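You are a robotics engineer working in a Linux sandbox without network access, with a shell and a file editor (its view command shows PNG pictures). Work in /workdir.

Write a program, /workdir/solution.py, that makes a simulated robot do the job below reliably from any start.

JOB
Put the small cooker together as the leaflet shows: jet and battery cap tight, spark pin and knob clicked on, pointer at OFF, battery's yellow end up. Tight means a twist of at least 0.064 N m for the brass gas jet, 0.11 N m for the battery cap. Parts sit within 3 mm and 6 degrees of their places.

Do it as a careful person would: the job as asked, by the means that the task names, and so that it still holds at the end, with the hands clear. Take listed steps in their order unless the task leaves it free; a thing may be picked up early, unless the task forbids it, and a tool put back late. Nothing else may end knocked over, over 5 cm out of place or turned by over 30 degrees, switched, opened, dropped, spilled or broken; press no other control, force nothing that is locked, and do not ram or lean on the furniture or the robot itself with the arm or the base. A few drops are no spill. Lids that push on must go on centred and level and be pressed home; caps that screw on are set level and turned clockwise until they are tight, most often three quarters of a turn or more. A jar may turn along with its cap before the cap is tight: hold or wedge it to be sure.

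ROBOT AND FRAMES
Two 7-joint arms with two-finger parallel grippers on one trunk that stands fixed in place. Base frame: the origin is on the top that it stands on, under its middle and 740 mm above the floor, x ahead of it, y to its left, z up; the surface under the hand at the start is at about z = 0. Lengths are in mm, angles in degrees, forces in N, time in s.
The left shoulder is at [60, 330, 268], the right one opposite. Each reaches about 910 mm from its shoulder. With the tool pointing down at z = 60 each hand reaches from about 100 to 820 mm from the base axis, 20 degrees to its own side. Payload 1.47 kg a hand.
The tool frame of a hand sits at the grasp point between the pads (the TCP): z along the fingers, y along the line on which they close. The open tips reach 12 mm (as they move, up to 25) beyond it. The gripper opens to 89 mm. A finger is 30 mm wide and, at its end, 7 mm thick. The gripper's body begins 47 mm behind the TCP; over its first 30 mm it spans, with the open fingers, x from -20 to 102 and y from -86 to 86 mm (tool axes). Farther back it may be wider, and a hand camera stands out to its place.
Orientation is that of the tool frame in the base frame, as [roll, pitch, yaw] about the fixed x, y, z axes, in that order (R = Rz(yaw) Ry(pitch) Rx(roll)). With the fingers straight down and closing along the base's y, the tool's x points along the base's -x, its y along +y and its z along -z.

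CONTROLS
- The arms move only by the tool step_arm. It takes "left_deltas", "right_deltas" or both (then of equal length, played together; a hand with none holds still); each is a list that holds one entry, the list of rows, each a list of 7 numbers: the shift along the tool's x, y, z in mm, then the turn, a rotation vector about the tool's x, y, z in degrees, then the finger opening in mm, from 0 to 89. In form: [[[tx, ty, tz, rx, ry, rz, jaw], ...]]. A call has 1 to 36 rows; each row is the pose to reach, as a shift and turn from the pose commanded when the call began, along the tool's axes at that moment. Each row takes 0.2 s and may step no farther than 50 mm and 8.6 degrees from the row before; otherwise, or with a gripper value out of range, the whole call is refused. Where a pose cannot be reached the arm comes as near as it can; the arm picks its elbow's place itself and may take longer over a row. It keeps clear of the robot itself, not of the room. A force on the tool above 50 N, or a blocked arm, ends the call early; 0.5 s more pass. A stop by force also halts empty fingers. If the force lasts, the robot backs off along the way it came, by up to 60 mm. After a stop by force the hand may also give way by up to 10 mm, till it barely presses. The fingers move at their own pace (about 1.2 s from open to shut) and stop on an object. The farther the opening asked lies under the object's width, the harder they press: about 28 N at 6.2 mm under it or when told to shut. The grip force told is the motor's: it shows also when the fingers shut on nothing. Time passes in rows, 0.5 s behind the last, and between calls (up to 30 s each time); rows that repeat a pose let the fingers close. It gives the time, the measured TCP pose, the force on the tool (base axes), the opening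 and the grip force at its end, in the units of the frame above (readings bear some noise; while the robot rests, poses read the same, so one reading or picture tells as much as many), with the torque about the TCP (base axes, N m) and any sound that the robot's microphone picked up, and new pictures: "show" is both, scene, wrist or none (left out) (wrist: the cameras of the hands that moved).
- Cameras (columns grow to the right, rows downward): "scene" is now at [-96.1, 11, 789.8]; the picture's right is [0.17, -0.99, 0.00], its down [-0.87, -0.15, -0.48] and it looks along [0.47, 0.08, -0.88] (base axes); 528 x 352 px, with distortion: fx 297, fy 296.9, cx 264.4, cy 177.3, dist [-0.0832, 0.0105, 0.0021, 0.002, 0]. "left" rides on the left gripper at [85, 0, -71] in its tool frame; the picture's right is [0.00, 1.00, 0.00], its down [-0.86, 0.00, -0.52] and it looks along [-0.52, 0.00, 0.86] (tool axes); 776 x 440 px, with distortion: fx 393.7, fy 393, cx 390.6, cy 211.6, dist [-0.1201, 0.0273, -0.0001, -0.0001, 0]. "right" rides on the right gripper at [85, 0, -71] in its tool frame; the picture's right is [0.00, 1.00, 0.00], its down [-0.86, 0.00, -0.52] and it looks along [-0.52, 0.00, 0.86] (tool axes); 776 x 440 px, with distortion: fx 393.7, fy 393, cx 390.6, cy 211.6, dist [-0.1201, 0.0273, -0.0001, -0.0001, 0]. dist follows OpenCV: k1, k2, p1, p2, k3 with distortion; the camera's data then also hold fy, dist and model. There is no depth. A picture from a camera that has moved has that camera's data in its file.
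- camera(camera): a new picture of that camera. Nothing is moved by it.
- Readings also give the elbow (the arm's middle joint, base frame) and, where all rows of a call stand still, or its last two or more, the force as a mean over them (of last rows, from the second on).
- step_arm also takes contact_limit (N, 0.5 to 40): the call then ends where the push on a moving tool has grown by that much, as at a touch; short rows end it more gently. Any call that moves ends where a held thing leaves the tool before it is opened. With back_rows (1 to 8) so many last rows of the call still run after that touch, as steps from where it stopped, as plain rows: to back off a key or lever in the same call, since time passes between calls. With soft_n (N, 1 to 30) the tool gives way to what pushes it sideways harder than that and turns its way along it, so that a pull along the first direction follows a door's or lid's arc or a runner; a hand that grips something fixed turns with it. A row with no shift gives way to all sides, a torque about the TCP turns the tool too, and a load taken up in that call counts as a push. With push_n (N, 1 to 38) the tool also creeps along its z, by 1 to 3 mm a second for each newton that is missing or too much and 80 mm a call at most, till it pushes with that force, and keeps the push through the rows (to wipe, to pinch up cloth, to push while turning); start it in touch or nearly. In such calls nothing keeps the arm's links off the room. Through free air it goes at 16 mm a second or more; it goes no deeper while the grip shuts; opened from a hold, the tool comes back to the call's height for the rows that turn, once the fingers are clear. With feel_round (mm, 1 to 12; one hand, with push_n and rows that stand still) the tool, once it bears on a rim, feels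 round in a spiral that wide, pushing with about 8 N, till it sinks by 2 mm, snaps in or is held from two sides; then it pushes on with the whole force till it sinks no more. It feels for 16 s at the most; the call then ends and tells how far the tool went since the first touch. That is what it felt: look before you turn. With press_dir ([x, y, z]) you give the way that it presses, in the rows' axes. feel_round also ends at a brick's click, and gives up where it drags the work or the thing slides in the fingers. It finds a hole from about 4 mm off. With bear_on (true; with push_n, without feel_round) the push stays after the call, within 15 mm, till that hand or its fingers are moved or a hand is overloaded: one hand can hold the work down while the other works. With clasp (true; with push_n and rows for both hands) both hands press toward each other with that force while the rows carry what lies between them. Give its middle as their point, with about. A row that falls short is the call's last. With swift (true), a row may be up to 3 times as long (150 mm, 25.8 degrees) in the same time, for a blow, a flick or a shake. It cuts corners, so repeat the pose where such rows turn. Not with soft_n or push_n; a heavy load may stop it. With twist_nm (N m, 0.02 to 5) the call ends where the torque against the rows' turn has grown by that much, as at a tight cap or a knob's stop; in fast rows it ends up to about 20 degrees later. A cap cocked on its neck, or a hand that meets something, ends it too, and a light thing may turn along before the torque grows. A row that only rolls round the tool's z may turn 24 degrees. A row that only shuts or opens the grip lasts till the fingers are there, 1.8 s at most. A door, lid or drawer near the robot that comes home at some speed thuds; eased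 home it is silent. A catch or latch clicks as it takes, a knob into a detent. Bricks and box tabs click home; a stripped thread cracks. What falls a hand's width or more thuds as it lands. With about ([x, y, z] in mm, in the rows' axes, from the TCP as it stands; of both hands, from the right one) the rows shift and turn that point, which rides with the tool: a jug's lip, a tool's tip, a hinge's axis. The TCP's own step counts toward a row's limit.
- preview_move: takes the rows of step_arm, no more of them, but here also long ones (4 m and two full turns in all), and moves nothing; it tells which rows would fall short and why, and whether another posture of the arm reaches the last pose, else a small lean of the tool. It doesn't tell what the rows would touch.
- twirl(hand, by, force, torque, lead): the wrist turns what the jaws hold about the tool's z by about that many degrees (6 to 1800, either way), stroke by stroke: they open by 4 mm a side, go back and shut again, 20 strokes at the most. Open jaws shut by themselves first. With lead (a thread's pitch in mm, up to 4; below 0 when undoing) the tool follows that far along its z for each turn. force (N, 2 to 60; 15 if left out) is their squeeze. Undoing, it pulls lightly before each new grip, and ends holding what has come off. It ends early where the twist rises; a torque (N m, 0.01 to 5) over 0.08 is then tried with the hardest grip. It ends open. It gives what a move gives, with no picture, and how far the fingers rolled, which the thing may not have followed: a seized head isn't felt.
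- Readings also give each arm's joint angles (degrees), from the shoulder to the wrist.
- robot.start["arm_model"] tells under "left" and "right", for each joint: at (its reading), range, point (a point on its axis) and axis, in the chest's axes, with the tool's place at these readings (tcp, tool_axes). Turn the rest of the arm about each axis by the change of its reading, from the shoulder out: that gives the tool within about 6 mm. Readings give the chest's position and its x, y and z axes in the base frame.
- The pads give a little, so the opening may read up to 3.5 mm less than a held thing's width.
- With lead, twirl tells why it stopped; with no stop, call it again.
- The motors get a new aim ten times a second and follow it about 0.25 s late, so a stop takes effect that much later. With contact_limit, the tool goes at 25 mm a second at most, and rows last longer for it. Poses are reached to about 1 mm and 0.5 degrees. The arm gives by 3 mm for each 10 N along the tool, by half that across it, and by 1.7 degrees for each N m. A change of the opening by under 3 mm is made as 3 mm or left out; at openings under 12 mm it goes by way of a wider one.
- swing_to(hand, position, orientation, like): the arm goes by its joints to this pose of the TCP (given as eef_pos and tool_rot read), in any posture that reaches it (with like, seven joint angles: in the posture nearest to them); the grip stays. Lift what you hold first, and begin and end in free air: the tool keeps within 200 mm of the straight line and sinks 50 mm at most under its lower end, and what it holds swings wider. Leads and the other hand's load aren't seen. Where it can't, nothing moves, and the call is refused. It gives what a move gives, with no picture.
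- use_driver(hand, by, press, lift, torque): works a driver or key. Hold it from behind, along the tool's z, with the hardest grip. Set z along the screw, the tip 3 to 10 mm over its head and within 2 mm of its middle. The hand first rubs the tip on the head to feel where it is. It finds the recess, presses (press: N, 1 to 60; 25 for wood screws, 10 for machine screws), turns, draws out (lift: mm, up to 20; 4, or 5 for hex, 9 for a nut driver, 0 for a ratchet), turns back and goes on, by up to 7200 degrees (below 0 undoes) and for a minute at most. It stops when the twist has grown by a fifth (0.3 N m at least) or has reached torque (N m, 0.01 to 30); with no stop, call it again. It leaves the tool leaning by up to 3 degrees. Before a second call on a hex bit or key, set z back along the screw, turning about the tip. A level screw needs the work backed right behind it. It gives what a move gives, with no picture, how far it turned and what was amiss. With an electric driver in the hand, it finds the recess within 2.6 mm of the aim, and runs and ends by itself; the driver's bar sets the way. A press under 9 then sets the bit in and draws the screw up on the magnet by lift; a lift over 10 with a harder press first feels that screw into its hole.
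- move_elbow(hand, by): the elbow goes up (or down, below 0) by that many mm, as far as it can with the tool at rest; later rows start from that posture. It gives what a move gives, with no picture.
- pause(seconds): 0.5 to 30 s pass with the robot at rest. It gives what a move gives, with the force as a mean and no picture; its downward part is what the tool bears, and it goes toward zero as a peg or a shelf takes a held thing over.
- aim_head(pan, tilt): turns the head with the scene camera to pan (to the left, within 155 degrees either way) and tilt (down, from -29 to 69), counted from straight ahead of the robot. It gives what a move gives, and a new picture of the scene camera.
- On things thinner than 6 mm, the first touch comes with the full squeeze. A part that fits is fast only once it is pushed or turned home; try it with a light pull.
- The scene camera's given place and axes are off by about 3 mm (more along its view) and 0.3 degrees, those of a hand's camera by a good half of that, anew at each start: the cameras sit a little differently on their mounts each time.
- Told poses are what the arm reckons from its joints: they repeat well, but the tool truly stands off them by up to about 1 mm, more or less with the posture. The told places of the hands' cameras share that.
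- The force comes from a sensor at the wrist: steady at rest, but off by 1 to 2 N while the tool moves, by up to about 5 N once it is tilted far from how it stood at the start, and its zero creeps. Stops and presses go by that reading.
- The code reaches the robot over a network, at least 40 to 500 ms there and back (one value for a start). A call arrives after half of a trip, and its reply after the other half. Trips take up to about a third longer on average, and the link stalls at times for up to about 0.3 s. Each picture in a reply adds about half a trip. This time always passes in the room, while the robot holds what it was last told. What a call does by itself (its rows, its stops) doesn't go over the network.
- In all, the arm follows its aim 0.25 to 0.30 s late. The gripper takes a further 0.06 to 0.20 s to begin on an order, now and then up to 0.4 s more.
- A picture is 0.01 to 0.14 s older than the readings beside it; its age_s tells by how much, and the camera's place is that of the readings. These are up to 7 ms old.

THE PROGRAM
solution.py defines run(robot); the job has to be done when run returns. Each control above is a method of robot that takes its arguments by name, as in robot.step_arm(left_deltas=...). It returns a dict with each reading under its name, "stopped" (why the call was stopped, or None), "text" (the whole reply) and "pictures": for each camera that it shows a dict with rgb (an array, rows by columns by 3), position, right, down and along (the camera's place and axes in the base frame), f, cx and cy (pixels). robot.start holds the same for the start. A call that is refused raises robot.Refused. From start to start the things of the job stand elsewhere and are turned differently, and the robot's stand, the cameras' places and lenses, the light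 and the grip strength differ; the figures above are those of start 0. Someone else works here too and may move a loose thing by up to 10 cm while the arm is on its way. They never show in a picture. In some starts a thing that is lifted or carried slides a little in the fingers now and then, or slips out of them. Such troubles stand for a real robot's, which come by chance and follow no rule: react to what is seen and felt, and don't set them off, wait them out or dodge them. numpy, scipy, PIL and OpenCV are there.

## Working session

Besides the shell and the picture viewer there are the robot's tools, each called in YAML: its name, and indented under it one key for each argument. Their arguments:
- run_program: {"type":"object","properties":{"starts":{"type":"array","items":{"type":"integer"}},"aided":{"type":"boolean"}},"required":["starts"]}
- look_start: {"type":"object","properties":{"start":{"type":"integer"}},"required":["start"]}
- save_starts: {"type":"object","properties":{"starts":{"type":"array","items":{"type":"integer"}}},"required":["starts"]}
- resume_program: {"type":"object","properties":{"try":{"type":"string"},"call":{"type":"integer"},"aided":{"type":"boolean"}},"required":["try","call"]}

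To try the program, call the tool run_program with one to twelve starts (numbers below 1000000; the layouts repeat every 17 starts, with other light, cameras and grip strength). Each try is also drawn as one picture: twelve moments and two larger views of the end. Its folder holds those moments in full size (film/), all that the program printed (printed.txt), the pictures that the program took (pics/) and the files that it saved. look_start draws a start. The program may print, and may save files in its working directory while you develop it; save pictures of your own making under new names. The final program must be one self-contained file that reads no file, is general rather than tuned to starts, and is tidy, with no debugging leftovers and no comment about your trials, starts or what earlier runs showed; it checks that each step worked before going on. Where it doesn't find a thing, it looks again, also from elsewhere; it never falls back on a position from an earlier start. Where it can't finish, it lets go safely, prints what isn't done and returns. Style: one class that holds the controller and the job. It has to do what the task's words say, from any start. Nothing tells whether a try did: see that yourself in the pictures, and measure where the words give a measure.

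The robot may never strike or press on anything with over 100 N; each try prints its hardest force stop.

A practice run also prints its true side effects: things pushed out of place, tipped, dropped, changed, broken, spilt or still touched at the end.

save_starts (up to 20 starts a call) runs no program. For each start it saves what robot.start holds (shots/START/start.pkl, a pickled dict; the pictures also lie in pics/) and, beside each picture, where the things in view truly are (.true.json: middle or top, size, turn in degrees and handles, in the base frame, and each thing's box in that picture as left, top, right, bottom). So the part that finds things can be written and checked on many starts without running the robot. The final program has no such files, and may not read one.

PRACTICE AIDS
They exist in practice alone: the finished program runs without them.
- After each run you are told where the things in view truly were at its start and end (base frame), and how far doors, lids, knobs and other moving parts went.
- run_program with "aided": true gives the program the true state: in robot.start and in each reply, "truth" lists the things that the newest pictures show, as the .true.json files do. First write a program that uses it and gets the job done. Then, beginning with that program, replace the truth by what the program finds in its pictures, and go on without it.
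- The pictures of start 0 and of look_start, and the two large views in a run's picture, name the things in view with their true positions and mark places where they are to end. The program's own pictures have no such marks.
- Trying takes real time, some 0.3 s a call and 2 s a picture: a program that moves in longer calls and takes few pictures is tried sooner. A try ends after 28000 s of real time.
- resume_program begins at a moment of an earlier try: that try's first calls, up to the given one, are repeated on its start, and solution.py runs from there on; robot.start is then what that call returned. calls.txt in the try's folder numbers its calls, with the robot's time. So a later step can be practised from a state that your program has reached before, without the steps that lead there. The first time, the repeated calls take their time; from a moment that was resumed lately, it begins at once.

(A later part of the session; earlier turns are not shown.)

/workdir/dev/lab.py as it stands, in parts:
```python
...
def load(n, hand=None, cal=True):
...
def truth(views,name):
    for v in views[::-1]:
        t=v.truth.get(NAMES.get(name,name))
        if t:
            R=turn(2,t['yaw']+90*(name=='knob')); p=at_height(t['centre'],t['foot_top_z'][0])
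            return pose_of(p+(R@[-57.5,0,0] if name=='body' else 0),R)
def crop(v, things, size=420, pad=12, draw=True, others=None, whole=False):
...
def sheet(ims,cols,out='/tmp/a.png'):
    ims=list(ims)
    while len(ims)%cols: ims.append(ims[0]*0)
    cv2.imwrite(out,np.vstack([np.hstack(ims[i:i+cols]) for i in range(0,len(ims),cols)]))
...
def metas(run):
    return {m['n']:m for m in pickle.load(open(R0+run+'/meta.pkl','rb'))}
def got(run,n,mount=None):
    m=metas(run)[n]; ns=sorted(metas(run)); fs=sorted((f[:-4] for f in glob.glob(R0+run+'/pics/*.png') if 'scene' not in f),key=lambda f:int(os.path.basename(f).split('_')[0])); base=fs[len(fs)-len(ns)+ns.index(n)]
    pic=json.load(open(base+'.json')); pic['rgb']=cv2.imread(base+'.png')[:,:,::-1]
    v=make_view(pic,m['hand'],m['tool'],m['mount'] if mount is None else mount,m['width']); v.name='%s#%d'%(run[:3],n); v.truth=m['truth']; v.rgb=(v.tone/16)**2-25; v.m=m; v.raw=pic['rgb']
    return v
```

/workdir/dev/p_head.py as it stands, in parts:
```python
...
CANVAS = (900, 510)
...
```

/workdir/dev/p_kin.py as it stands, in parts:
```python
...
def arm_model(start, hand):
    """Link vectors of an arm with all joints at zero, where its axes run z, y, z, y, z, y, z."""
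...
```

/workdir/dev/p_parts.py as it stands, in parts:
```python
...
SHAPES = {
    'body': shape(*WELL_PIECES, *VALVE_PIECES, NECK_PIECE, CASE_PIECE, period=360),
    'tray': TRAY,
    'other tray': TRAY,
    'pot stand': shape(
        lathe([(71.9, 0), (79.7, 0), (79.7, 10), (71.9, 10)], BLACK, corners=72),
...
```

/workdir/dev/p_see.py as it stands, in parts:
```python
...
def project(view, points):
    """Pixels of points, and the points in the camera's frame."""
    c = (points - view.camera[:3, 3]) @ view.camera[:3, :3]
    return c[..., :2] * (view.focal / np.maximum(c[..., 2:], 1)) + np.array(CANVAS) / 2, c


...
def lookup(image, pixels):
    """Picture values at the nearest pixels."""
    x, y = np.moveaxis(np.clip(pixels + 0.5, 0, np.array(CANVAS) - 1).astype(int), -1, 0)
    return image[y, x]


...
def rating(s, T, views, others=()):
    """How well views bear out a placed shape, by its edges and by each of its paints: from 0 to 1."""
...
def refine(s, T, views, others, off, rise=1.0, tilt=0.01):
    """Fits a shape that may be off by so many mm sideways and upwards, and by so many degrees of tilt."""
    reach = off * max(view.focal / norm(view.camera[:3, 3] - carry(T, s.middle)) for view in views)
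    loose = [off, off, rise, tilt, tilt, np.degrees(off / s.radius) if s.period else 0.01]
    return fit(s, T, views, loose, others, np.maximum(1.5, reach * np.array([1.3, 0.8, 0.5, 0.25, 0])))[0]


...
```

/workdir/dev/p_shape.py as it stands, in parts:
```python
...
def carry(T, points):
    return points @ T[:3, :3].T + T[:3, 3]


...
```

```bash
cd /workdir/dev; sed -n 1,98p /workdir/runs/035_start15/log.txt | grep -v "^   #" | cut -c1-170; sed -n 274,292p /workdir/runs/035_start15/log.txt | cut -c1-170; ./pv 035_start15 2 0.9 203 207
```

```text
  see body 0.67 True [335.2  28.7  -2.7] yaw-178.5 tilt0.0 err [ 0.7 -1.3 -2.7] yaw0.5 truetilt 0 [4, 7, 10, 13, 17, 20, 24, 27]
  calibrated right [0.42, 0.51, -2.46, 0.05, 0.08, 0.04] err [-0.6 -0.1  0. ] yaw0.3 truetilt 0
  calibrated left [0.13, -0.83, -1.5, -0.04, 0.1, 0.06] err [-0.3  0.1  0. ] yaw0.4 truetilt 0
  see tray 0.85 True [353.4 388.3  -1. ] yaw89.9 tilt0.0  [4, 7, 10, 13, 17, 20, 24, 27]
  see other tray 0.64 True [ 366.4 -278.1   -1.4] yaw87.0 tilt0.0  [4, 7, 10, 13, 17, 20, 24, 27]
  see pot stand 0.75 True [398.  389.5   3.7] yaw-0.1 tilt0.0 err [-0.  -0.5 -0.3] yaw-0.1 truetilt 0 [4, 7, 10, 13, 17, 20, 24, 27]
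  see drip ring 0.71 True [ 419.  -250.4    3.8] yaw0.0 tilt0.0 err [-0.  -1.4 -0.2] yaw0.0 truetilt 0 [4, 7, 10, 13, 17, 20, 24, 27]
  see collar 0.85 True [ 280.6 -200.2    4.4] yaw-0.0 tilt0.0 err [-0.4 -0.2  0.4] yaw0.0 truetilt 0 [4, 7, 10, 13, 17, 20, 24, 27]
  see flame ring 0.83 True [261.  463.9   3.7] yaw0.0 tilt0.0 err [-0.  -0.1 -0.3] yaw-0.0 truetilt 0 [4, 7, 10, 13, 17, 20, 24, 27]
  see burner cup 0.74 True [141.9 419.8  -0.1] yaw-0.0 tilt0.0 err [-0.1 -0.2 -0.1] yaw0.0 truetilt 0 [4, 7, 10, 13, 17, 20, 24, 27]
  see knob 0.62 True [ 248.3 -263.8    4.6] yaw-96.8 tilt0.0 err [-0.7 -0.8  0.6] yaw0.2 truetilt 0 [4, 7, 10, 13, 17, 20, 24, 27]
  see battery cap 0.77 True [ 252.4 -355.9    5.2] yaw0.0 tilt0.0 err [-0.6  0.1  1.2] yaw-0.0 truetilt 0 [4, 7, 10, 13, 17, 20, 24, 27]
  see crown 0.82 True [252.9 307.6   3.4] yaw-0.0 tilt0.0 err [-0.1 -0.4 -0.6] yaw0.0 truetilt 0 [4, 7, 10, 13, 17, 20, 24, 27]
  see battery 0.62 True [ 458.  -366.6    3.9] yaw-0.0 tilt0.0 err [-0.  -0.6 -0.1] yaw-0.0 truetilt 0 [4, 7, 10, 13, 17, 20, 24, 27]
  see jet 0.57 True [ 317.7 -359.5    4.7] yaw29.1 tilt0.0 err [-0.3 -0.5  0.7] yaw2.1 truetilt 0 [4, 7, 10, 13, 17, 20, 24, 27]
  see spark pin 0.36 False [  10.8 -525.2   -0. ] yaw0.0 tilt0.0 err [-377.2 -163.2   -4. ] yaw-0.0 truetilt 0 [4, 7, 10, 13, 17, 20, 24, 27]
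  see spark pin 0.35 False [ 385.7 -359.8    4.2] yaw0.0 tilt0.0 err [-2.3  2.2  0.2] yaw0.0 truetilt 0 [4, 7, 10, 13, 17, 20, 24, 27]
  see spark pin 0.18 False [ 496.7 -223.     4.1] yaw0.0 tilt0.0 err [108.7 139.    0.1] yaw0.0 truetilt 0 [4, 7, 10, 13, 17, 20, 24, 27]
  see spark pin 0.42 True [ 210.4 -181.1    0. ] yaw-0.1 tilt6.7 err [-175.3  181.9   -4. ] yaw0.0 truetilt 0 [74, 77]
  table -577.7316731904143 745.2848249059322 541.7585587813371
STEP jet call 77 real 242
STEP spark pin call 199 real 723
  plan spark pin  m 0.8 to [335.9  -6.8  50.1] right [-11.5   0.   35.9] lean 0 cost 368 0.1s
   #200 t452 l swing [360.1 379.  300.3] yaw-135 tilt0 F [ 0.1  0.  -0.1] Tz0.02 w88.7     [ -9 -34   0 136   0  79  36]
   #201 t454 r swing [ 218.  -172.6  177.1] yaw-0 tilt7 F [0.5 0.3 0. ] Tz0.00 w23.5     [  43  -44    0  161    2   70 -138]
   #202 t456 r step_ [ 218.  -172.5  177. ] yaw-0 tilt7 F [ 0.6  0.1 -0.2] Tz0.00 w49.6     
   #203 look
  see spark pin 0.12 False [ 210.3 -181.1    0. ] yaw-0.1 tilt6.7 err [-175.5  182.    -4. ] yaw-0.0 truetilt 0 [203]
  see spark pin 0.29 False [176.  -69.8  70.1] yaw-1.9 tilt0.0 err [-212.   292.2   66.1] yaw-0.0 truetilt 0 [203]
  see spark pin 0.27 False [160.2 -51.4  70.2] yaw91.1 tilt0.0 err [-227.8  310.6   66.2] yaw0.0 truetilt 0 [203]
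  see spark pin 0.25 False [160.4 -62.6  70.1] yaw-88.8 tilt0.0 err [-227.6  299.4   66.1] yaw0.0 truetilt 0 [203]
  see spark pin 0.14 False [160.4 -67.1  70.2] yaw-0.0 tilt0.0 err [-227.6  294.9   66.2] yaw0.0 truetilt 0 [203]
  see spark pin 0.08 False [ 227.2 -151.4    4. ] yaw-0.0 tilt0.0 err [-160.8  210.6   -0. ] yaw-0.0 truetilt 0 [203]
  see spark pin 0.02 False [ 275.4 -161.9    4. ] yaw-0.0 tilt0.0 err [-112.6  200.1   -0. ] yaw0.0 truetilt 0 [203]
  grip spark pin False
   #204 t459 r step_ [ 218.  -172.5  177. ] yaw-0 tilt7 F [ 0.6  0.2 -0.2] Tz0.00 w17.7     
   #205 t460 r swing [ 264.4 -151.3  173.6] yaw-25 tilt32 F [0.2 0.  0. ] Tz0.01 w17.7     [  31  -19   -8  146   21   75 -141]
   #206 t462 r step_ [ 264.1 -151.3  173.6] yaw-25 tilt31 F [0.2 0.  0.1] Tz0.02 w88.7     
   #207 look
   #208 t464 r swing [ 304.1 -242.2  174.1] yaw-25 tilt31 F [ 0.2  0.4 -0.1] Tz0.04 w88.7     [  18  -16  -12  142   13   80 -153]
```

View /tmp/a.png

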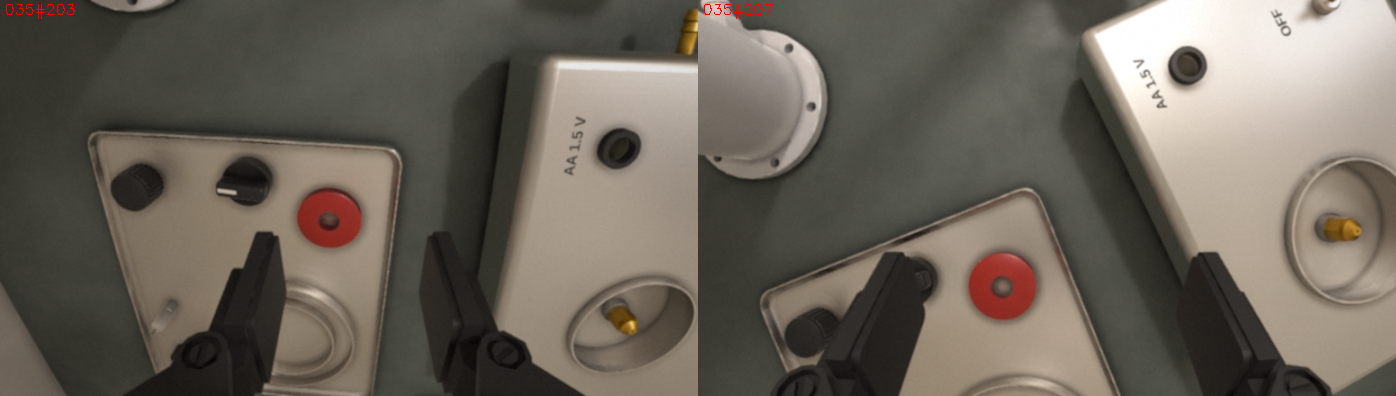

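```bash
cd /workdir/dev; cat lab.py; for f in /workdir/runs/03[345]_start*/log.txt; do echo -n "$(basename $(dirname $f)) "; awk '/^STEP/{exit} /see spark pin|see jet|see battery [0-9]/{print}' $f | sed 's/.*see //; s/\[[^]]*\] yaw[^ ]* tilt[^ ]*//; s/yaw.*//; s/spark //; s/  */ /g' | awk '{gsub(/[\[\]]/," "); n=split($0,a," "); e=sqrt(a[5]^2+a[6]^2); printf "%s %s %s e%.0f | ", a[1],a[2],substr(a[3],1,1),e}'; echo; done
```

```text
import pickle, glob, sys, os, time
D='/workdir/dev/'
for f in ('p_head.py','p_kin.py','p_shape.py','p_parts.py','p_see.py'): exec(open(D+f).read())
np.set_printoptions(precision=2, suppress=True, linewidth=170)
R0='/workdir/runs/'
NOM=pose_of([85,0,-71],np.array([[0,1,0],[-0.856,0,-0.517],[-0.517,0,0.856]]).T); NOM[:3,:3]=Rotation.from_matrix(NOM[:3,:3]).as_matrix()
MOUNTS=pickle.load(open(D+'mounts.pkl','rb')) if os.path.exists(D+'mounts.pkl') else {}
NAMES={'body':'small cooker body','jet':'brass gas jet','flame ring':'brass flame ring','crown':'burner crown','collar':'knob collar','knob':'flame knob','battery':'ignition battery','pot stand':'round pot stand'}
def load(n, hand=None, cal=True):
    n=n if n.startswith('/') else R0+n
    d=pickle.load(open(n+'.pkl','rb')); p,R=d['pose']; start=int(n.split('_start')[1].split('/')[0])
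    if hand is None:
        b=os.path.basename(n)
        if start==0: hand='right' if (np.array(d['pic']['position'])-p-R@[85,0,-71])[2]<0 else 'left'
        else: hand='left' if any(k in b for k in ('left','sv_0','sv_3','burner','flamering','stand')) else 'right'
    v=make_view(d['pic'],hand,pose_of(p,R),MOUNTS.get((start,hand),NOM) if cal else NOM,d.get('width') or 89)
    v.name=os.path.basename(n); v.truth={t['name']:t for t in d.get('truth') or []}; v.pic=d['pic']; v.rgb=(v.tone/16)**2-25
    return v
def truth(views,name):
    for v in views[::-1]:
        t=v.truth.get(NAMES.get(name,name))
        if t:
            R=turn(2,t['yaw']+90*(name=='knob')); p=at_height(t['centre'],t['foot_top_z'][0])
            return pose_of(p+(R@[-57.5,0,0] if name=='body' else 0),R)
def crop(v, things, size=420, pad=12, draw=True, others=None, whole=False):
    s,T=things[0]; px=project(v,carry(T,s.points))[0]; px=np.clip(px,0,CANVAS)
    c=(px.min(0)+px.max(0))/2; half=(px.max(0)-px.min(0)).max()/2+pad; k=size/(2*half)
    M=np.array([[k,0,size/2-k*c[0]],[0,k,size/2-k*c[1]]]); sz=(size,size)
    if whole: M=np.eye(3)[:2]*size/900; sz=(size,size*510//900)
    im=cv2.warpAffine(v.rgb[:,:,::-1],M,sz,flags=cv2.INTER_CUBIC); im=(np.clip(im/255,0,1)**0.75*255).astype(np.uint8).copy()
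    if draw:
        for s,T in things:
            px=project(v,outline(v,s,T,[t for t in things if t[0] is not s]+(v.covers if others is None else others),2000)[0])[0]
            for q in px@M[:,:2].T+M[:,2]:
                if np.abs(q).max()<5000: cv2.circle(im,tuple(int(x) for x in np.round(q*8)),7,(255,0,255),-1,cv2.LINE_AA,3)
    cv2.putText(im,v.name,(4,14),0,0.5,(0,0,255),1)
    return im
def sheet(ims,cols,out='/tmp/a.png'):
    ims=list(ims)
    while len(ims)%cols: ims.append(ims[0]*0)
    cv2.imwrite(out,np.vstack([np.hstack(ims[i:i+cols]) for i in range(0,len(ims),cols)]))
def six(T): return np.r_[T[:3,3],Rotation.from_matrix(T[:3,:3]).as_rotvec(degrees=True)]
inv=np.linalg.inv
from scipy.spatial import cKDTree
def dimfit(build,P,groups,loose,mount=(1e-3,1e-3),reaches=(3,2,1.5,1.5,1.5),sd=2,others=lambda g:(),hold=0):
    """groups: list of dict(views,T)"""
    P=dict(P); P0=dict(P); keys=list(P); nk=len(keys); NS=lambda P:build(SimpleNamespace(**P))
    for g in groups: g.setdefault('T0',g['T']); g.setdefault('cams',[v.camera.copy() for v in g['views']]); g['x']=np.zeros(12+3*len(g['views']))
    sd0=sd
    for it,reach in enumerate(reaches):
        sd=1e-4 if it<hold else sd0
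        s=NS(P); ds=[]
        for k in keys:
            s2=NS({**P,k:P[k]+1e-3})
            if len(s2.points)!=len(s.points): s2=NS({**P,k:P[k]-1e-3}); sg=-1
            else: sg=1
            ds.append(sg*(s2.points-s.points)*1e3 if len(s2.points)==len(s.points) else np.clip(sg*(s2.points[cKDTree(s2.points).query(s.points)[1]]-s.points)*1e3,-1,1))
        ds=np.array(ds); tree=cKDTree(s.points); blocks=[]
        for g in groups:
            x=g['x']; T=g['T']=pose_of(g['T0'][:3,3])@nudge(x[:6])@pose_of(np.zeros(3),g['T0'][:3,:3]); R=[];O=[];W=[]
            for k,view in enumerate(g['views']):
                view.camera=pose_of(-x[12+3*k:15+3*k])@g['cams'][k]@nudge(x[6:12])
                pts,ac,ln,off,sure=matches(view,s,T,others(g),reach); c=project(view,pts)[1]
                near=np.c_[ac,-np.sum(ac*c[:,:2],1)/c[:,2]]*view.focal/c[:,2:]; far=near@view.camera[:3,:3].T
                row=np.zeros((len(c),nk+len(x))); i=tree.query(carry(inv(T),pts))[1]
                row[:,:nk]=np.einsum('knj,nj->nk',ds[:,i],far@T[:3,:3]); row[:,nk:nk+12]=np.c_[far,np.cross(pts-T[:3,3],far),-near,np.cross(near,c)]; row[:,nk+12+3*k:nk+15+3*k]=far
                R.append(row);O.append(off);W.append(sure**2*np.minimum(ln,8)/12)
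            lo=g.get('loose',loose); sp=np.r_[lo[:3],np.radians(lo[3:]),[mount[0]]*3,[np.radians(mount[1])]*3,[0.25]*3*len(g['views'])]
            blocks.append([np.vstack(R),np.concatenate(O),np.concatenate(W),sp,x,np.zeros(nk+len(x))])
        for scale in np.array([1,.6,.4,.3,.3])*reach:
            H=np.eye(nk)/sd**2; b=-np.array([P[k]-P0[k] for k in keys])/sd**2; keep=[]
            for R,O,W,sp,x,step in blocks:
                w=W/(scale**2+(O-R@step)**2); A=R.T*w@R; c=R.T@(w*O); D=np.linalg.inv(A[nk:,nk:]+np.diag(sp**-2)); e=c[nk:]-x/sp**2
                H+=A[:nk,:nk]-A[:nk,nk:]@D@A[nk:,:nk]; b+=c[:nk]-A[:nk,nk:]@D@e; keep.append((D,e,A[nk:,:nk]))
            dp=np.linalg.solve(H,b)
            for B,(D,e,A) in zip(blocks,keep): B[5]=np.r_[dp,D@(e-A@dp)]
        for k,d in zip(keys,dp): P[k]+=d
        for B in blocks: B[4]+=B[5][nk:]
    print(' '.join('%s=%.2f(%.2f)'%(k,P[k],e) for k,e in zip(keys,np.sqrt(np.diag(inv(H))))))
    return P,NS(P)
def blank(c,r,z0,z1):
    s=shape(lathe([(0,z0),(r,z0),(r,z1),(0,z1)],at=c)); s.crease[:]=False; s.sides[:]=0; s.quads=s.quads[:1]*0; s.normals=s.normals[:1]; return s
FULL={'jet':'brassgasjet','spark pin':'sparkpin','drip ring':'dripring','collar':'knobcollar','knob':'flameknob','battery':'ignitionbattery','battery cap':'batterycap','burner cup':'burnercup','flame ring':'brassflamering','crown':'burnercrown','pot stand':'roundpotstand'}
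import json
def metas(run):
    return {m['n']:m for m in pickle.load(open(R0+run+'/meta.pkl','rb'))}
def got(run,n,mount=None):
    m=metas(run)[n]; ns=sorted(metas(run)); fs=sorted((f[:-4] for f in glob.glob(R0+run+'/pics/*.png') if 'scene' not in f),key=lambda f:int(os.path.basename(f).split('_')[0])); base=fs[len(fs)-len(ns)+ns.index(n)]
    pic=json.load(open(base+'.json')); pic['rgb']=cv2.imread(base+'.png')[:,:,::-1]
    v=make_view(pic,m['hand'],m['tool'],m['mount'] if mount is None else mount,m['width']); v.name='%s#%d'%(run[:3],n); v.truth=m['truth']; v.rgb=(v.tone/16)**2-25; v.m=m; v.raw=pic['rgb']
    return v
033_start0 battery 0.57 T e0 | jet 0.66 T e1 | pin 0.50 T e1 | 
033_start1 battery 0.43 T e12 | jet 0.52 T e12 | pin 0.54 T e12 | 
033_start10 battery 0.58 T e1 | jet 0.64 T e0 | pin 0.42 T e1 | 
033_start11 battery 0.35 F e3 | battery 0.20 F e134 | battery 0.12 F e11 | jet 0.56 T e2 | pin 0.31 T e949 | battery 0.63 T e3 | 
033_start12 battery 0.63 T e1 | jet 0.58 T e12 | pin 0.43 T e2 | 
033_start2 battery 0.65 T e0 | jet 0.60 T e0 | pin 0.44 T e0 | 
033_start3 battery 0.30 F e4 | battery 0.17 F e132 | battery 0.15 F e4 | jet 0.40 F e2 | jet 0.12 F e161 | jet 0.01 F e884 | pin 0.23 F e3 | pin 0.12 F e521 | pin 0.12 F e534 | battery 0.13 F e650 | battery 0.12 F e393 | battery 0.09 F e902 | jet 0.01 F e887 | jet 0.00 F e880 | jet 0.00 F e874 | pin 0.34 T e512 | battery 0.34 F e3 | battery 0.18 F e131 | battery 0.10 F e6 | jet 0.45 T e2 | battery 0.12 F e397 | battery 0.12 F e650 | battery 0.06 F e902 | battery 0.30 F e2 | battery 0.10 F e6 | battery 0.09 F e305 | battery 0.17 F e389 | battery 0.11 F e327 | battery 0.03 F e318 | battery 0.13 F e391 | battery 0.10 F e926 | battery 0.07 F e936 | battery 0.57 T e1 | 
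033_start4 battery 0.65 T e1 | jet 0.68 T e12 | pin 0.47 T e12 | 
033_start6 battery 0.39 F e2 | battery 0.19 F e5 | battery 0.05 F e745 | jet 0.55 T e2 | pin 0.39 T e3 | battery 0.12 F e739 | battery 0.11 F e747 | battery 0.04 F e728 | battery 0.40 F e2 | battery 0.19 F e5 | battery 0.05 F e744 | battery 0.08 F e752 | battery 0.08 F e755 | battery 0.07 F e713 | battery 0.42 T e0 | 
033_start7 battery 0.65 T e0 | jet 0.66 T e12 | pin 0.43 T e0 | 
033_start8 battery 0.52 T e0 | jet 0.64 T e1 | pin 0.42 T e1 | 
033_start9 battery 0.55 T e0 | jet 0.58 T e12 | pin 0.53 T e12 | 
034_start1 battery 0.49 T e12 | jet 0.56 T e12 | pin 0.53 T e12 | 
034_start10 battery 0.55 T e1 | jet 0.62 T e1 | pin 0.38 T e1 | 
034_start11 battery 0.47 T e1 | jet 0.58 T e0 | pin 0.40 T e1 | 
034_start13 battery 0.51 T e1 | jet 0.62 T e1 | pin 0.32 F e5 | pin 0.23 F e167 | pin 0.21 F e169 | pin 0.46 T e0 | 
034_start14 battery 0.49 T e1 | jet 0.58 T e1 | pin 0.42 T e1 | 
034_start15 battery 0.66 T e0 | jet 0.59 T e1 | pin 0.42 T e2 | 
034_start16 battery 0.63 T e2 | jet 0.63 T e11 | pin 0.36 F e385 | pin 0.36 F e2 | pin 0.27 F e371 | pin 0.31 F e76 | pin 0.25 F e76 | pin 0.14 F e76 | pin 0.32 F e120 | pin 0.24 F e120 | pin 0.24 F e120 | pin 0.58 T e1 | 
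034_start17 battery 0.61 T e1 | jet 0.65 T e0 | pin 0.46 T e1 | 
034_start22 battery 0.45 T e1 | jet 0.53 T e13 | pin 0.43 T e1 | 
034_start3 battery 0.29 F e3 | battery 0.16 F e132 | battery 0.15 F e4 | jet 0.44 T e2 | pin 0.33 F e2 | pin 0.14 F e516 | pin 0.14 F e526 | battery 0.63 T e2 | pin 0.40 T e1 | 
034_start6 battery 0.48 T e0 | jet 0.61 T e1 | pin 0.45 T e0 | 
034_start8 battery 0.50 T e0 | jet 0.67 T e0 | pin 0.45 T e0 | 
035_start12 battery 0.63 T e1 | jet 0.57 T e13 | pin 0.45 T e2 | 
035_start14 battery 0.52 T e1 | jet 0.62 T e1 | pin 0.44 T e1 | 
035_start15 battery 0.62 T e1 | jet 0.57 T e1 | pin 0.36 F e411 | pin 0.35 F e3 | pin 0.18 F e176 | pin 0.42 T e253 | 
035_start2 battery 0.64 T e0 | jet 0.59 T e0 | pin 0.44 T e0 | 
035_start4 battery 0.66 T e0 | jet 0.68 T e12 | pin 0.47 T e12 | 
035_start5 battery 0.50 T e0 | jet 0.58 T e12 | pin 0.42 T e0 | 
035_start7 battery 0.61 T e0 | jet 0.64 T e12 | pin 0.41 T e0 | 
035_start9 battery 0.52 T e0 | jet 0.58 T e12 | pin 0.53 T e12 | 
```

```bash
cd /workdir/runs/035_start15; ls; sed -n 1,3p calls.txt | cut -c1-300; grep -n "^ *\(106\|163\|458\|464\)\b" calls.txt | cut -c1-700; sed -n 205,226p log.txt | cut -c1-190; sed -n 637,663p log.txt | cut -c1-170
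```

```text
calls.txt
film
film.png
log.txt
meta.pkl
pics
printed.txt
solution.py
state_battery.pkl
state_batterycap.pkl
state_burnercup.pkl
state_collar.pkl
state_crown.pkl
state_dripring.pkl
state_flamering.pkl
state_jet.pkl
state_knob.pkl
state_potstand.pkl
state_sparkpin.pkl
1 2.2 s swing_to
2 8.5 s swing_to
3 9.6 s step_arm
106:106 206.4 s step_arm
163:163 308.4 s swing_to
458:458 898.9 s camera
464:464 908.6 s camera
   #145 t274 r swing [ 297.8 -233.   203.2] yaw170 tilt73 F [ 0.1  0.3 -0.1] Tz-0.03 w16.7     [ 24  -6  43 147 -44  97 128]
   refused 146 swing_to it found no way there; nothing moved
   #147 t276 r swing [265.3 -99.1 210.8] yaw-148 tilt83 F [ 0.5  0.1 -0.1] Tz-0.05 w16.7     [ 38   8  56 142 -60 107 142]
   refused 148 swing_to it found no way there; nothing moved
   #149 t277 r swing [ 298.6 -247.9  220.5] yaw89 tilt48 F [0.2 0.2 0.2] Tz-0.01 w16.7     [ 16 -20  31 142 -24  89 140]
   #150 t279 r swing [ 356.  -277.4  240.3] yaw40 tilt0 F [ 0.   0.  -0.1] Tz0.00 w16.7     [  8 -34   1 146   1  69 149]
   #151 t280 r swing [ 300.  -235.1  224.1] yaw82 tilt46 F [0.2 0.2 0.4] Tz-0.01 w16.7     [ 19 -18  28 140 -24  90 147]
   refused 152 swing_to it found no way there; nothing moved
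   #153 t282 r swing [ 278.8 -131.8  220. ] yaw133 tilt76 F [ 0.1  0.3 -0.3] Tz-0.03 w16.7     [ 33   3  51 138 -50 104 152]
   refused 154 swing_to it found no way there; nothing moved
   refused 155 swing_to it found no way there; nothing moved
  TRAVEL False right [ 51.  23.  69. 137. -75. 117. 156.] [ 33.   3.  51. 138. -50. 104. 152.]
   refused 156 swing_to it found no way there; nothing moved
   #157 t285 r swing [ 211.4 -202.5  210.4] yaw173 tilt64 F [0.1 0.3 0.1] Tz-0.01 w16.7     [ 27  -3  40 136 -20 107  86]
   #158 t287 r swing [ 142.9 -164.5  224.5] yaw-167 tilt55 F [-0.1  0.2  0.3] Tz0.04 w16.7     [ 12 -10  38 133  10 109  21]
   #159 t289 r swing [187.5 -57.3 224.2] yaw-111 tilt64 F [-0.2  0.4 -0.1] Tz0.05 w16.7     [-18  -5  47 136  45 100 -54]
   #160 t291 r swing [305.2 -28.1 224.6] yaw-131 tilt76 F [ 0.1  0.5 -0.2] Tz0.06 w16.7     [ -67    9   84  140   64   82 -102]
   #161 t293 r swing [414.6 -69.7 214.8] yaw-89 tilt85 F [ 0.7  0.2 -0.7] Tz0.09 w16.7     [ -73   24   80  144   79   63 -147]
   #162 t294 r step_ [414.9 -68.7 139.9] yaw-89 tilt85 F [ 0.5  0.8 -0.2] Tz0.06 w16.7     
   #163 t298 r step_ [416.7 -70.  118.1] yaw-85 tilt85 F [ 0.1  0.  -0.2] Tz0.02 w16.7 {'contact_limit': 3} STOP earm on something outside); the commanded pose is now the measured one   
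   #164 t299 r step_ [416.6 -69.9 118.1] yaw-85 tilt85 F [0.2 0.1 0.1] Tz0.02 w23.5     
   #165 t300 r step_ [416.4 -70.4 138. ] yaw-85 tilt85 F [ 0.4  0.3 -0.4] Tz0.05 w23.5     
STEP battery cap call 446 real 1364
  plan battery cap  m 0.8 to [197.  -30.7  69.9] right [ 9.4  0.  36.7] lean 12 cost 314 0.9s
   #447 t857 l swing [359.9 379.9 299.9] yaw180 tilt0 F [-0.1 -0.3 -0.1] Tz0.02 w88.7     [ -8 -35  -1 136   0  79  -9]
   #448 t861 r swing [ 279.4 -356.2  179. ] yaw180 tilt12 F [0.3 0.  0.2] Tz0.00 w22.4     [ -7 -38   1 157   0  74  -6]
   #449 t862 r step_ [ 280.2 -355.7  179. ] yaw180 tilt12 F [ 0.2 -0.1  0.1] Tz-0.01 w50.3     
   #450 look
  see battery cap 0.85 True [ 252.5 -354.7    3.9] yaw-0.0 tilt0.0 err [-1.5  0.3 -0.1] yaw0.0 truetilt 0 [450]
   #451 t865 r step_ [ 260.1 -354.8   86. ] yaw180 tilt12 F [0.2 0.  0. ] Tz0.01 w41.5     
   #452 look
  see battery cap 0.82 True [ 252.4 -355.     3.9] yaw-0.0 tilt0.0 err [-1.6  0.  -0.1] yaw0.0 truetilt 0 [450, 452]
   #453 t868 r step_ [ 250.7 -355.2   41.7] yaw180 tilt12 F [ 0.2 -0.2 -0.2] Tz-0.01 w41.5 {'contact_limit': 6}    
   #454 look
  see battery cap 0.73 True [ 252.5 -355.     4.1] yaw-0.0 tilt0.0 err [-1.5 -0.   0.1] yaw-0.0 truetilt 0 [450, 452, 454]
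   #455 t871 r step_ [ 250.9 -355.1   41.9] yaw180 tilt12 F [ 0.1 -0.3  0. ] Tz-0.01 w32.6     
  grip battery cap True
  TOPPLE battery cap
   #456 t872 r step_ [ 251.  -354.6   57.5] yaw180 tilt12 F [ 0.  -0.3  0. ] Tz-0.01 w32.6     
   #457 t874 r step_ [ 251.1 -355.    77.5] yaw180 tilt12 F [ 0.4 -0.2 -0.1] Tz-0.01 w32.6     
   #458 t877 r step_ [ 241.2 -354.7   71.5] yaw-180 tilt13 F [ 0.4  0.  -0.2] Tz0.00 w32.6  STOP earm on something outside); the commanded pose is now the measured one   
   #459 t879 r step_ [ 241.2 -354.7   71.5] yaw-180 tilt13 F [ 0.5  0.  -0.1] Tz0.00 w52.0     
   #460 t880 r step_ [ 240.4 -354.4  101.9] yaw-180 tilt13 F [ 0.3 -0.2 -0.2] Tz-0.01 w52.0     
   #461 t881 r step_ [ 250.5 -355.5  107.4] yaw-180 tilt12 F [ 0.1  0.1 -0.2] Tz0.01 w52.0     
   #462 t882 r step_ [ 250.5 -355.5  107.4] yaw-180 tilt12 F [ 0.1  0.2 -0.2] Tz0.00 w42.2     
   #463 t884 r step_ [ 254.5 -355.   127.4] yaw-180 tilt12 F [ 0.8 -0.3 -0.1] Tz-0.01 w42.2     
   #464 t886 r step_ [ 253.5 -355.2  126.3] yaw180 tilt12 F [ 0.4 -0.1  0.2] Tz0.00 w42.2  STOP earm on something outside); the commanded pose is now the measured one   
   #465 t888 r step_ [ 253.5 -355.1  126.3] yaw180 tilt12 F [ 0.4 -0.2  0.1] Tz-0.01 w88.7     
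   #466 look
```

```bash
cd /workdir/runs; for s in 4 7 12; do echo "== $s"; grep -n -B9 -m1 "something outside" 035_start$s/log.txt | grep "#" | cut -c1-190; grep "table" 035_start$s/log.txt; awk '/something outside/{exit} /refused/{n++} END{print "refused before:", n}' 035_start$s/log.txt; done
```

```text
== 4
612-   #433 t885 r step_ [ 245.4 -325.5   42.2] yaw-165 tilt12 F [ 0.4  0.2 -0.6] Tz0.01 w42.0 {'contact_limit': 6}    
613-   #434 look
615-   #435 t888 r step_ [ 245.5 -325.5   42.2] yaw-165 tilt12 F [ 0.5  0.3 -0.3] Tz0.01 w32.1     
618-   #436 t890 r step_ [ 245.7 -325.8   57.9] yaw-165 tilt12 F [ 0.3  0.  -0.3] Tz0.00 w32.1     
619-   #437 t891 r step_ [ 245.4 -325.7   83.6] yaw-165 tilt12 F [ 0.5 -0.1 -0.2] Tz0.00 w32.1     
620:   #438 t893 r step_ [ 241.2 -330.9   86.4] yaw-165 tilt2 F [ 0.3  0.1 -0.6] Tz0.00 w32.1  STOP earm on something outside); the commanded pose is now the measured one   
  table -578 746.0196639869307 523.617890309436
refused before: 9
== 7
616-   #442 t806 r step_ [ 229.9 -313.7   41.5] yaw-180 tilt12 F [0.  0.1 0.3] Tz0.01 w41.6 {'contact_limit': 6}    
617-   #443 look
619-   #444 t808 r step_ [ 230.  -313.7   41.6] yaw-180 tilt12 F [-0.3  0.1  0.3] Tz0.01 w32.8     
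622-   #445 t809 r step_ [ 229.8 -313.7   57.4] yaw-180 tilt12 F [0.  0.4 0.2] Tz0.01 w32.8     
623-   #446 t810 r step_ [ 229.6 -313.7   71.8] yaw-180 tilt12 F [-0.5  0.1  0.1] Tz0.00 w32.8     
624:   #447 t814 r step_ [ 215.1 -323.2   67.4] yaw179 tilt6 F [-0.4  0.6  0. ] Tz0.00 w32.8  STOP earm on something outside); the commanded pose is now the measured one   
  table -578 746.4742882072904 526.1749086788418
refused before: 17
== 12
99-   #78 t162 r step_ [ 272.9 -325.8   31.7] yaw-180 tilt0 F [ 0.3 -0.2  0. ] Tz0.00 w24.0 {'contact_limit': 6}    
100-   #79 look
102-   #80 t165 r step_ [ 273.  -325.8   31.8] yaw-180 tilt0 F [ 0.6 -0.4  0. ] Tz0.00 w14.8     
105-   #81 t167 r step_ [ 273.  -325.3   48.6] yaw-180 tilt0 F [ 0.4 -0.5 -0.2] Tz0.00 w14.8     
106-   #82 t168 r step_ [ 272.6 -325.5   73.7] yaw-180 tilt0 F [ 0.2 -0.6 -0.4] Tz0.00 w14.8     
107:   #83 t171 r step_ [ 268.8 -326.6   70.3] yaw-179 tilt0 F [ 0.5 -0.2 -0.4] Tz0.00 w14.8  STOP earm on something outside); the commanded pose is now the measured one   
  table -578 749.0431200599141 475.3639483124226
refused before: 
```

```bash
cd /workdir; sed -n 70,84p runs/035_start12/calls.txt; cat > solution.py <<'E'
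import numpy as np
def run(robot):
    def show(o, tag):
        print(tag, o['right_eef_pos'], o['right_tool_rot'], 'elbow', o['right_elbow'], o['right_joint angles'], (o.get('stopped') or '')[:200])
    show(robot.start, 'start')
    o = robot.aim_head(pan=-140, tilt=25)
    o = robot.aim_head(pan=140, tilt=25)
    for k in range(8):
        o = robot.step_arm(right_deltas=[[[0, 0, 0, 0, 4, 0, 0]]])
        show(o, k)
        if o['stopped']: break
    o = robot.aim_head(pan=-130, tilt=35)
E
```

```text
70 124.5 s step_arm
71 124.8 s camera
72 150.7 s swing_to
73 153.5 s swing_to
74 156.1 s step_arm
75 156.4 s camera
76 158.3 s step_arm
77 158.6 s camera
78 162.4 s step_arm
79 162.8 s camera
80 165.1 s step_arm
81 166.7 s step_arm
82 168.2 s step_arm
83 171.3 s step_arm
84 173.3 s step_arm
```

resume_program:
  try: "035_start12"
  call: 82

```text
start 12: the program crashed; ended at 169 s after 1 calls; force stops 0; side effects: gs jet is still touched; picture: runs/036_start12/film.png
truly, at the start (base frame, mm): small cooker body middle [248.0, 85.0, 45.0], turned -171.0 degrees; burner cup middle [113.0, 455.0, 21.0], turned -172.0 degrees; drip ring middle [358.0, -210.0, 10.0], turned -90.0 degrees; brass flame ring middle [197.0, 398.0, 14.0], turned -90.0 degrees; round pot stand middle [342.0, 405.0, 29.0], turned -90.0 degrees; knob collar middle [182.0, -160.0, 9.0], turned 24.0 degrees; ignition battery middle [403.0, -325.0, 29.0], turned -90.0 degrees; brass gas jet middle [263.0, -325.0, 14.0], turned 90.0 degrees; spark pin middle [333.0, -325.0, 26.0], turned 90.0 degrees; flame knob middle [218.0, -250.0, 18.0], turned -40.0 degrees; battery cap middle [198.0, -325.0, 17.0], turned 90.0 degrees; fittings tray middle [303.0, -240.0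, 9.0], turned -90.0 degrees; leaflet middle [571.0, 72.0, 133.0], turned -92.0 degrees; burner tray middle [297.0, 405.0, 7.0], turned -90.0 degrees
truly, at the end (base frame, mm): small cooker body middle [248.0, 85.0, 45.0], turned -171.0 degrees; burner cup middle [113.0, 455.0, 21.0], turned -172.0 degrees; drip ring middle [358.0, -210.0, 10.0], turned -90.0 degrees; brass flame ring middle [197.0, 398.0, 14.0], turned -90.0 degrees; burner crown middle [197.0, 324.0, 13.0], turned -90.0 degrees; round pot stand middle [342.0, 405.0, 29.0], turned -90.0 degrees; knob collar middle [182.0, -160.0, 9.0], turned 24.0 degrees; brass gas jet middle [263.0, -325.0, 55.0], turned 90.0 degrees; spark pin middle [333.0, -325.0, 26.0], turned 90.0 degrees; flame knob middle [218.0, -250.0, 18.0], turned -40.0 degrees; battery cap middle [198.0, -325.0, 17.0], turned 90.0 degrees; fittings tray middle [303.0, -240.0, 9.0], turned -90.0 degrees; burner tray middle [297.0, 405.0, 7.0], turned -90.0 degrees; leaflet middle [571.0, 72.0, 133.0], turned -92.0 degrees
start [272.6, -325.4, 73.5] [180.0, 0.1, 0.5] elbow [-88.2, -264.8, 517.9] [-15.9, -41.8, 25.0, 177.7, 24.0, 44.0, -15.0] 
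Traceback (most recent call last):
  File "solution.py", line 6, in run
    o = robot.aim_head(pan=-140, tilt=25)
Refused: no such method
```

```bash
cd /workdir; cat > solution.py <<'E'
import numpy as np
def run(robot):
    def show(o, tag):
        print(tag, o['right_eef_pos'], o['right_tool_rot'], 'elbow', o['right_elbow'], o['right_joint angles'], (o.get('stopped') or '')[:300])
    show(robot.start, 'start')
    o = robot.step_arm(right_deltas=[[[0, 0, 0, 0, 7 * k, 0, 0] for k in range(1, 6)]])
    show(o, 'tilt')
    print(o['text'][:600])
    robot.camera(camera='scene')
E
```

```text
(no output)
```

resume_program:
  try: "035_start12"
  call: 82

```text
start 12: the program ran to its end; ended at 172 s after 2 calls; force stops 0; side effects: gs jet is still touched; picture: runs/037_start12/film.png
truly, at the start (base frame, mm): small cooker body middle [248.0, 85.0, 45.0], turned -171.0 degrees; burner cup middle [113.0, 455.0, 21.0], turned -172.0 degrees; drip ring middle [358.0, -210.0, 10.0], turned -90.0 degrees; brass flame ring middle [197.0, 398.0, 14.0], turned -90.0 degrees; round pot stand middle [342.0, 405.0, 29.0], turned -90.0 degrees; knob collar middle [182.0, -160.0, 9.0], turned 24.0 degrees; ignition battery middle [403.0, -325.0, 29.0], turned -90.0 degrees; brass gas jet middle [263.0, -325.0, 14.0], turned 90.0 degrees; spark pin middle [333.0, -325.0, 26.0], turned 90.0 degrees; flame knob middle [218.0, -250.0, 18.0], turned -40.0 degrees; battery cap middle [198.0, -325.0, 17.0], turned 90.0 degrees; fittings tray middle [303.0, -240.0, 9.0], turned -90.0 degrees; leaflet middle [571.0, 72.0, 133.0], turned -92.0 degrees; burner tray middle [297.0, 405.0, 7.0], turned -90.0 degrees
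truly, at the end (base frame, mm): small cooker body middle [248.0, 85.0, 45.0], turned -171.0 degrees; burner cup middle [113.0, 455.0, 21.0], turned -172.0 degrees; drip ring middle [358.0, -210.0, 10.0], turned -90.0 degrees; brass flame ring middle [197.0, 398.0, 14.0], turned -90.0 degrees; burner crown middle [197.0, 324.0, 13.0], turned -90.0 degrees; round pot stand middle [342.0, 405.0, 29.0], turned -90.0 degrees; knob collar middle [182.0, -160.0, 9.0], turned 24.0 degrees; brass gas jet middle [258.0, -326.0, 52.0], turned 90.0 degrees; spark pin middle [333.0, -325.0, 26.0], turned 90.0 degrees; flame knob middle [218.0, -250.0, 18.0], turned -40.0 degrees; battery cap middle [198.0, -325.0, 17.0], turned 90.0 degrees; fittings tray middle [303.0, -240.0, 9.0], turned -90.0 degrees; burner tray middle [297.0, 405.0, 7.0], turned -90.0 degrees; leaflet middle [571.0, 72.0, 133.0], turned -92.0 degrees
start [272.6, -325.4, 73.5] [180.0, 0.1, 0.5] elbow [-88.2, -264.8, 517.9] [-15.9, -41.8, 25.0, 177.7, 24.0, 44.0, -15.0] 
tilt [268.9, -326.4, 70.3] [179.9, 0.4, 0.6] elbow [-83.1, -467.0, 490.0] [32.9, -48.4, -45.3, 176.6, -43.1, 51.3, 29.1] stopped in row 1 (right hand): the arm was blocked (forearm on something outside); the commanded pose is now the measured one
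t: 171.3
left_eef_pos: [359.6, 393.6, 300.0]
left_tool_rot: [179.9, -0.1, -90.2]
left_force: [-0.3, 0.1, 0.0]
left_ft_torque: [-0.01, -0.05, 0.0]
left_width: 88.8
left_grip_force: 0.0
left_joint angles: [-10.1, -34.0, -1.5, 135.7, -0.7, 78.4, -101.5]
left_elbow: [-59.0, 309.8, 540.0]
right_eef_pos: [268.9, -326.4, 70.3]
right_tool_rot: [179.9, 0.4, 0.6]
right_force: [0.5, -0.2, -0.4]
right_ft_torque: [0.03, 0.06, 0.0]
right_width: 14.8
right_grip_force: 27.9
right_joint angles: [32.9, -48.4, -45.3, 176.6, -43.1, 51.3, 29.1]
right_elbow: [-83.1, -467.0, 490.0]
right joints allow a turn about th
```

```bash
cd /workdir/dev; for nm in "spark pin" "jet" "battery"; do echo "== $nm"; for f in /workdir/runs/03[34]_start*/log.txt; do awk -v s="STEP $nm call" '/^STEP/{p=index($0,s)==1} p' $f | grep "see $nm [0-9]" | head -3 | sed "s/.*see $nm //" | awk '{printf "%s ", $1}'; echo -n "| "; done; echo; done; python3 - <<'E'
import sys; sys.path.insert(0,'/workdir/dev')
from lab import *
st=pickle.load(open(glob.glob('/workdir/shots/*/start.pkl')[0],'rb')); print(arm_model(st,'right').limits.tolist())
E
ls /workdir/shots | head -30; du -sh /workdir/runs; df -h /workdir | tail -1
```

```text
== spark pin
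0.54 0.61 0.57 | 0.52 0.63 0.59 | 0.53 0.59 0.57 | | 0.67 0.75 0.64 | 0.55 0.57 0.55 | 0.32 0.33 0.36 | 0.54 0.58 0.56 | 0.51 0.49 0.45 | 0.64 0.73 0.66 | 0.63 0.66 0.64 | 0.54 0.58 0.62 | 0.60 0.67 0.63 | 0.64 0.76 0.72 | 0.51 0.52 0.56 | 0.69 0.81 0.74 | 0.73 0.79 0.69 | 0.66 0.73 0.65 | 0.53 0.61 0.59 | 0.52 0.62 0.57 | 0.52 0.58 0.59 | 0.56 0.51 0.57 | 0.62 0.67 0.64 | 0.57 0.66 0.67 | 
== jet
0.79 0.76 0.76 | 0.71 0.71 0.71 | 0.70 0.69 0.70 | 0.69 0.67 0.66 | 0.71 0.73 0.69 | 0.62 0.66 0.65 | 0.68 0.69 0.34 | 0.73 0.73 0.74 | 0.74 0.72 0.70 | 0.73 0.70 0.69 | 0.79 0.79 0.76 | 0.70 0.73 0.72 | 0.78 0.77 0.40 | 0.75 0.77 0.76 | 0.74 0.74 0.75 | 0.77 0.79 0.76 | 0.74 0.74 0.73 | 0.68 0.70 0.71 | 0.76 0.76 0.73 | 0.78 0.78 0.76 | 0.69 0.68 0.67 | 0.74 0.71 0.69 | 0.78 0.77 0.75 | 0.74 0.76 0.76 | 
== battery
0.80 0.77 0.73 | 0.81 0.77 0.75 | | | 0.74 0.63 0.58 | 0.77 0.73 0.73 | | 0.77 0.68 0.64 | | 0.80 0.75 0.72 | | 0.73 0.76 0.76 | 0.83 0.78 0.80 | 0.79 0.80 0.80 | 0.76 0.73 0.71 | 0.81 0.79 0.78 | 0.80 0.78 0.81 | 0.78 0.70 0.72 | 0.73 0.67 0.66 | 0.82 0.75 0.74 | 0.77 0.75 0.73 | 0.74 0.75 0.75 | | 0.76 0.76 0.74 | 
[[-175.0, 175.0], [-116.0, 118.0], [-175.0, 175.0], [-3.0, 181.0], [-175.0, 175.0], [-95.0, 178.0], [-175.0, 175.0]]
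0
1
10
11
12
13
14
15
16
2
3
4
5
6
7
8
9
3.5G	/workdir/runs
/dev/vda        252G  5.0G   77G   7% /
```

```bash
cd /workdir/dev; cat > t34.py <<'E'
from lab import *
ims=[]
for run in ['034_start10','034_start11','034_start13','034_start15','034_start16','034_start3','035_start15','033_start3']:
    M=metas(run); ns=sorted(M)[:8]; vs=[got(run,n) for n in ns]
    T=truth(vs,'spark pin'); s=SHAPES['spark pin']
    mount={m['hand']:m['mount'] for m in M.values()}
    row=[]
    for v in vs:
        v.camera=v.tool@mount[v.hand]
        px=project(v,carry(T,s.middle))[0]
        if lookup(v.free,px) and np.all((px>0)&(px<CANVAS)): row.append((rating(s,refine(s,T,[v],[],2),[v]),crop(v,[(s,T)],170,pad=14,draw=False)))
    print(run,np.round([r for r,_ in row],2))
    row=[im for _,im in row][:4]
    ims+=row+[row[0]*0]*(4-len(row))
sheet(ims,8)
E
python3 t34.py
```

```text
034_start10 [0.35 0.41]
034_start11 [0.41 0.34 0.46]
034_start13 [0.32 0.42]
034_start15 [0.38 0.37 0.44]
034_start16 [0.4  0.27 0.34 0.42]
034_start3 [0.37 0.27 0.13]
035_start15 [0.43 0.39 0.44]
033_start3 [0.33 0.25 0.08]
```

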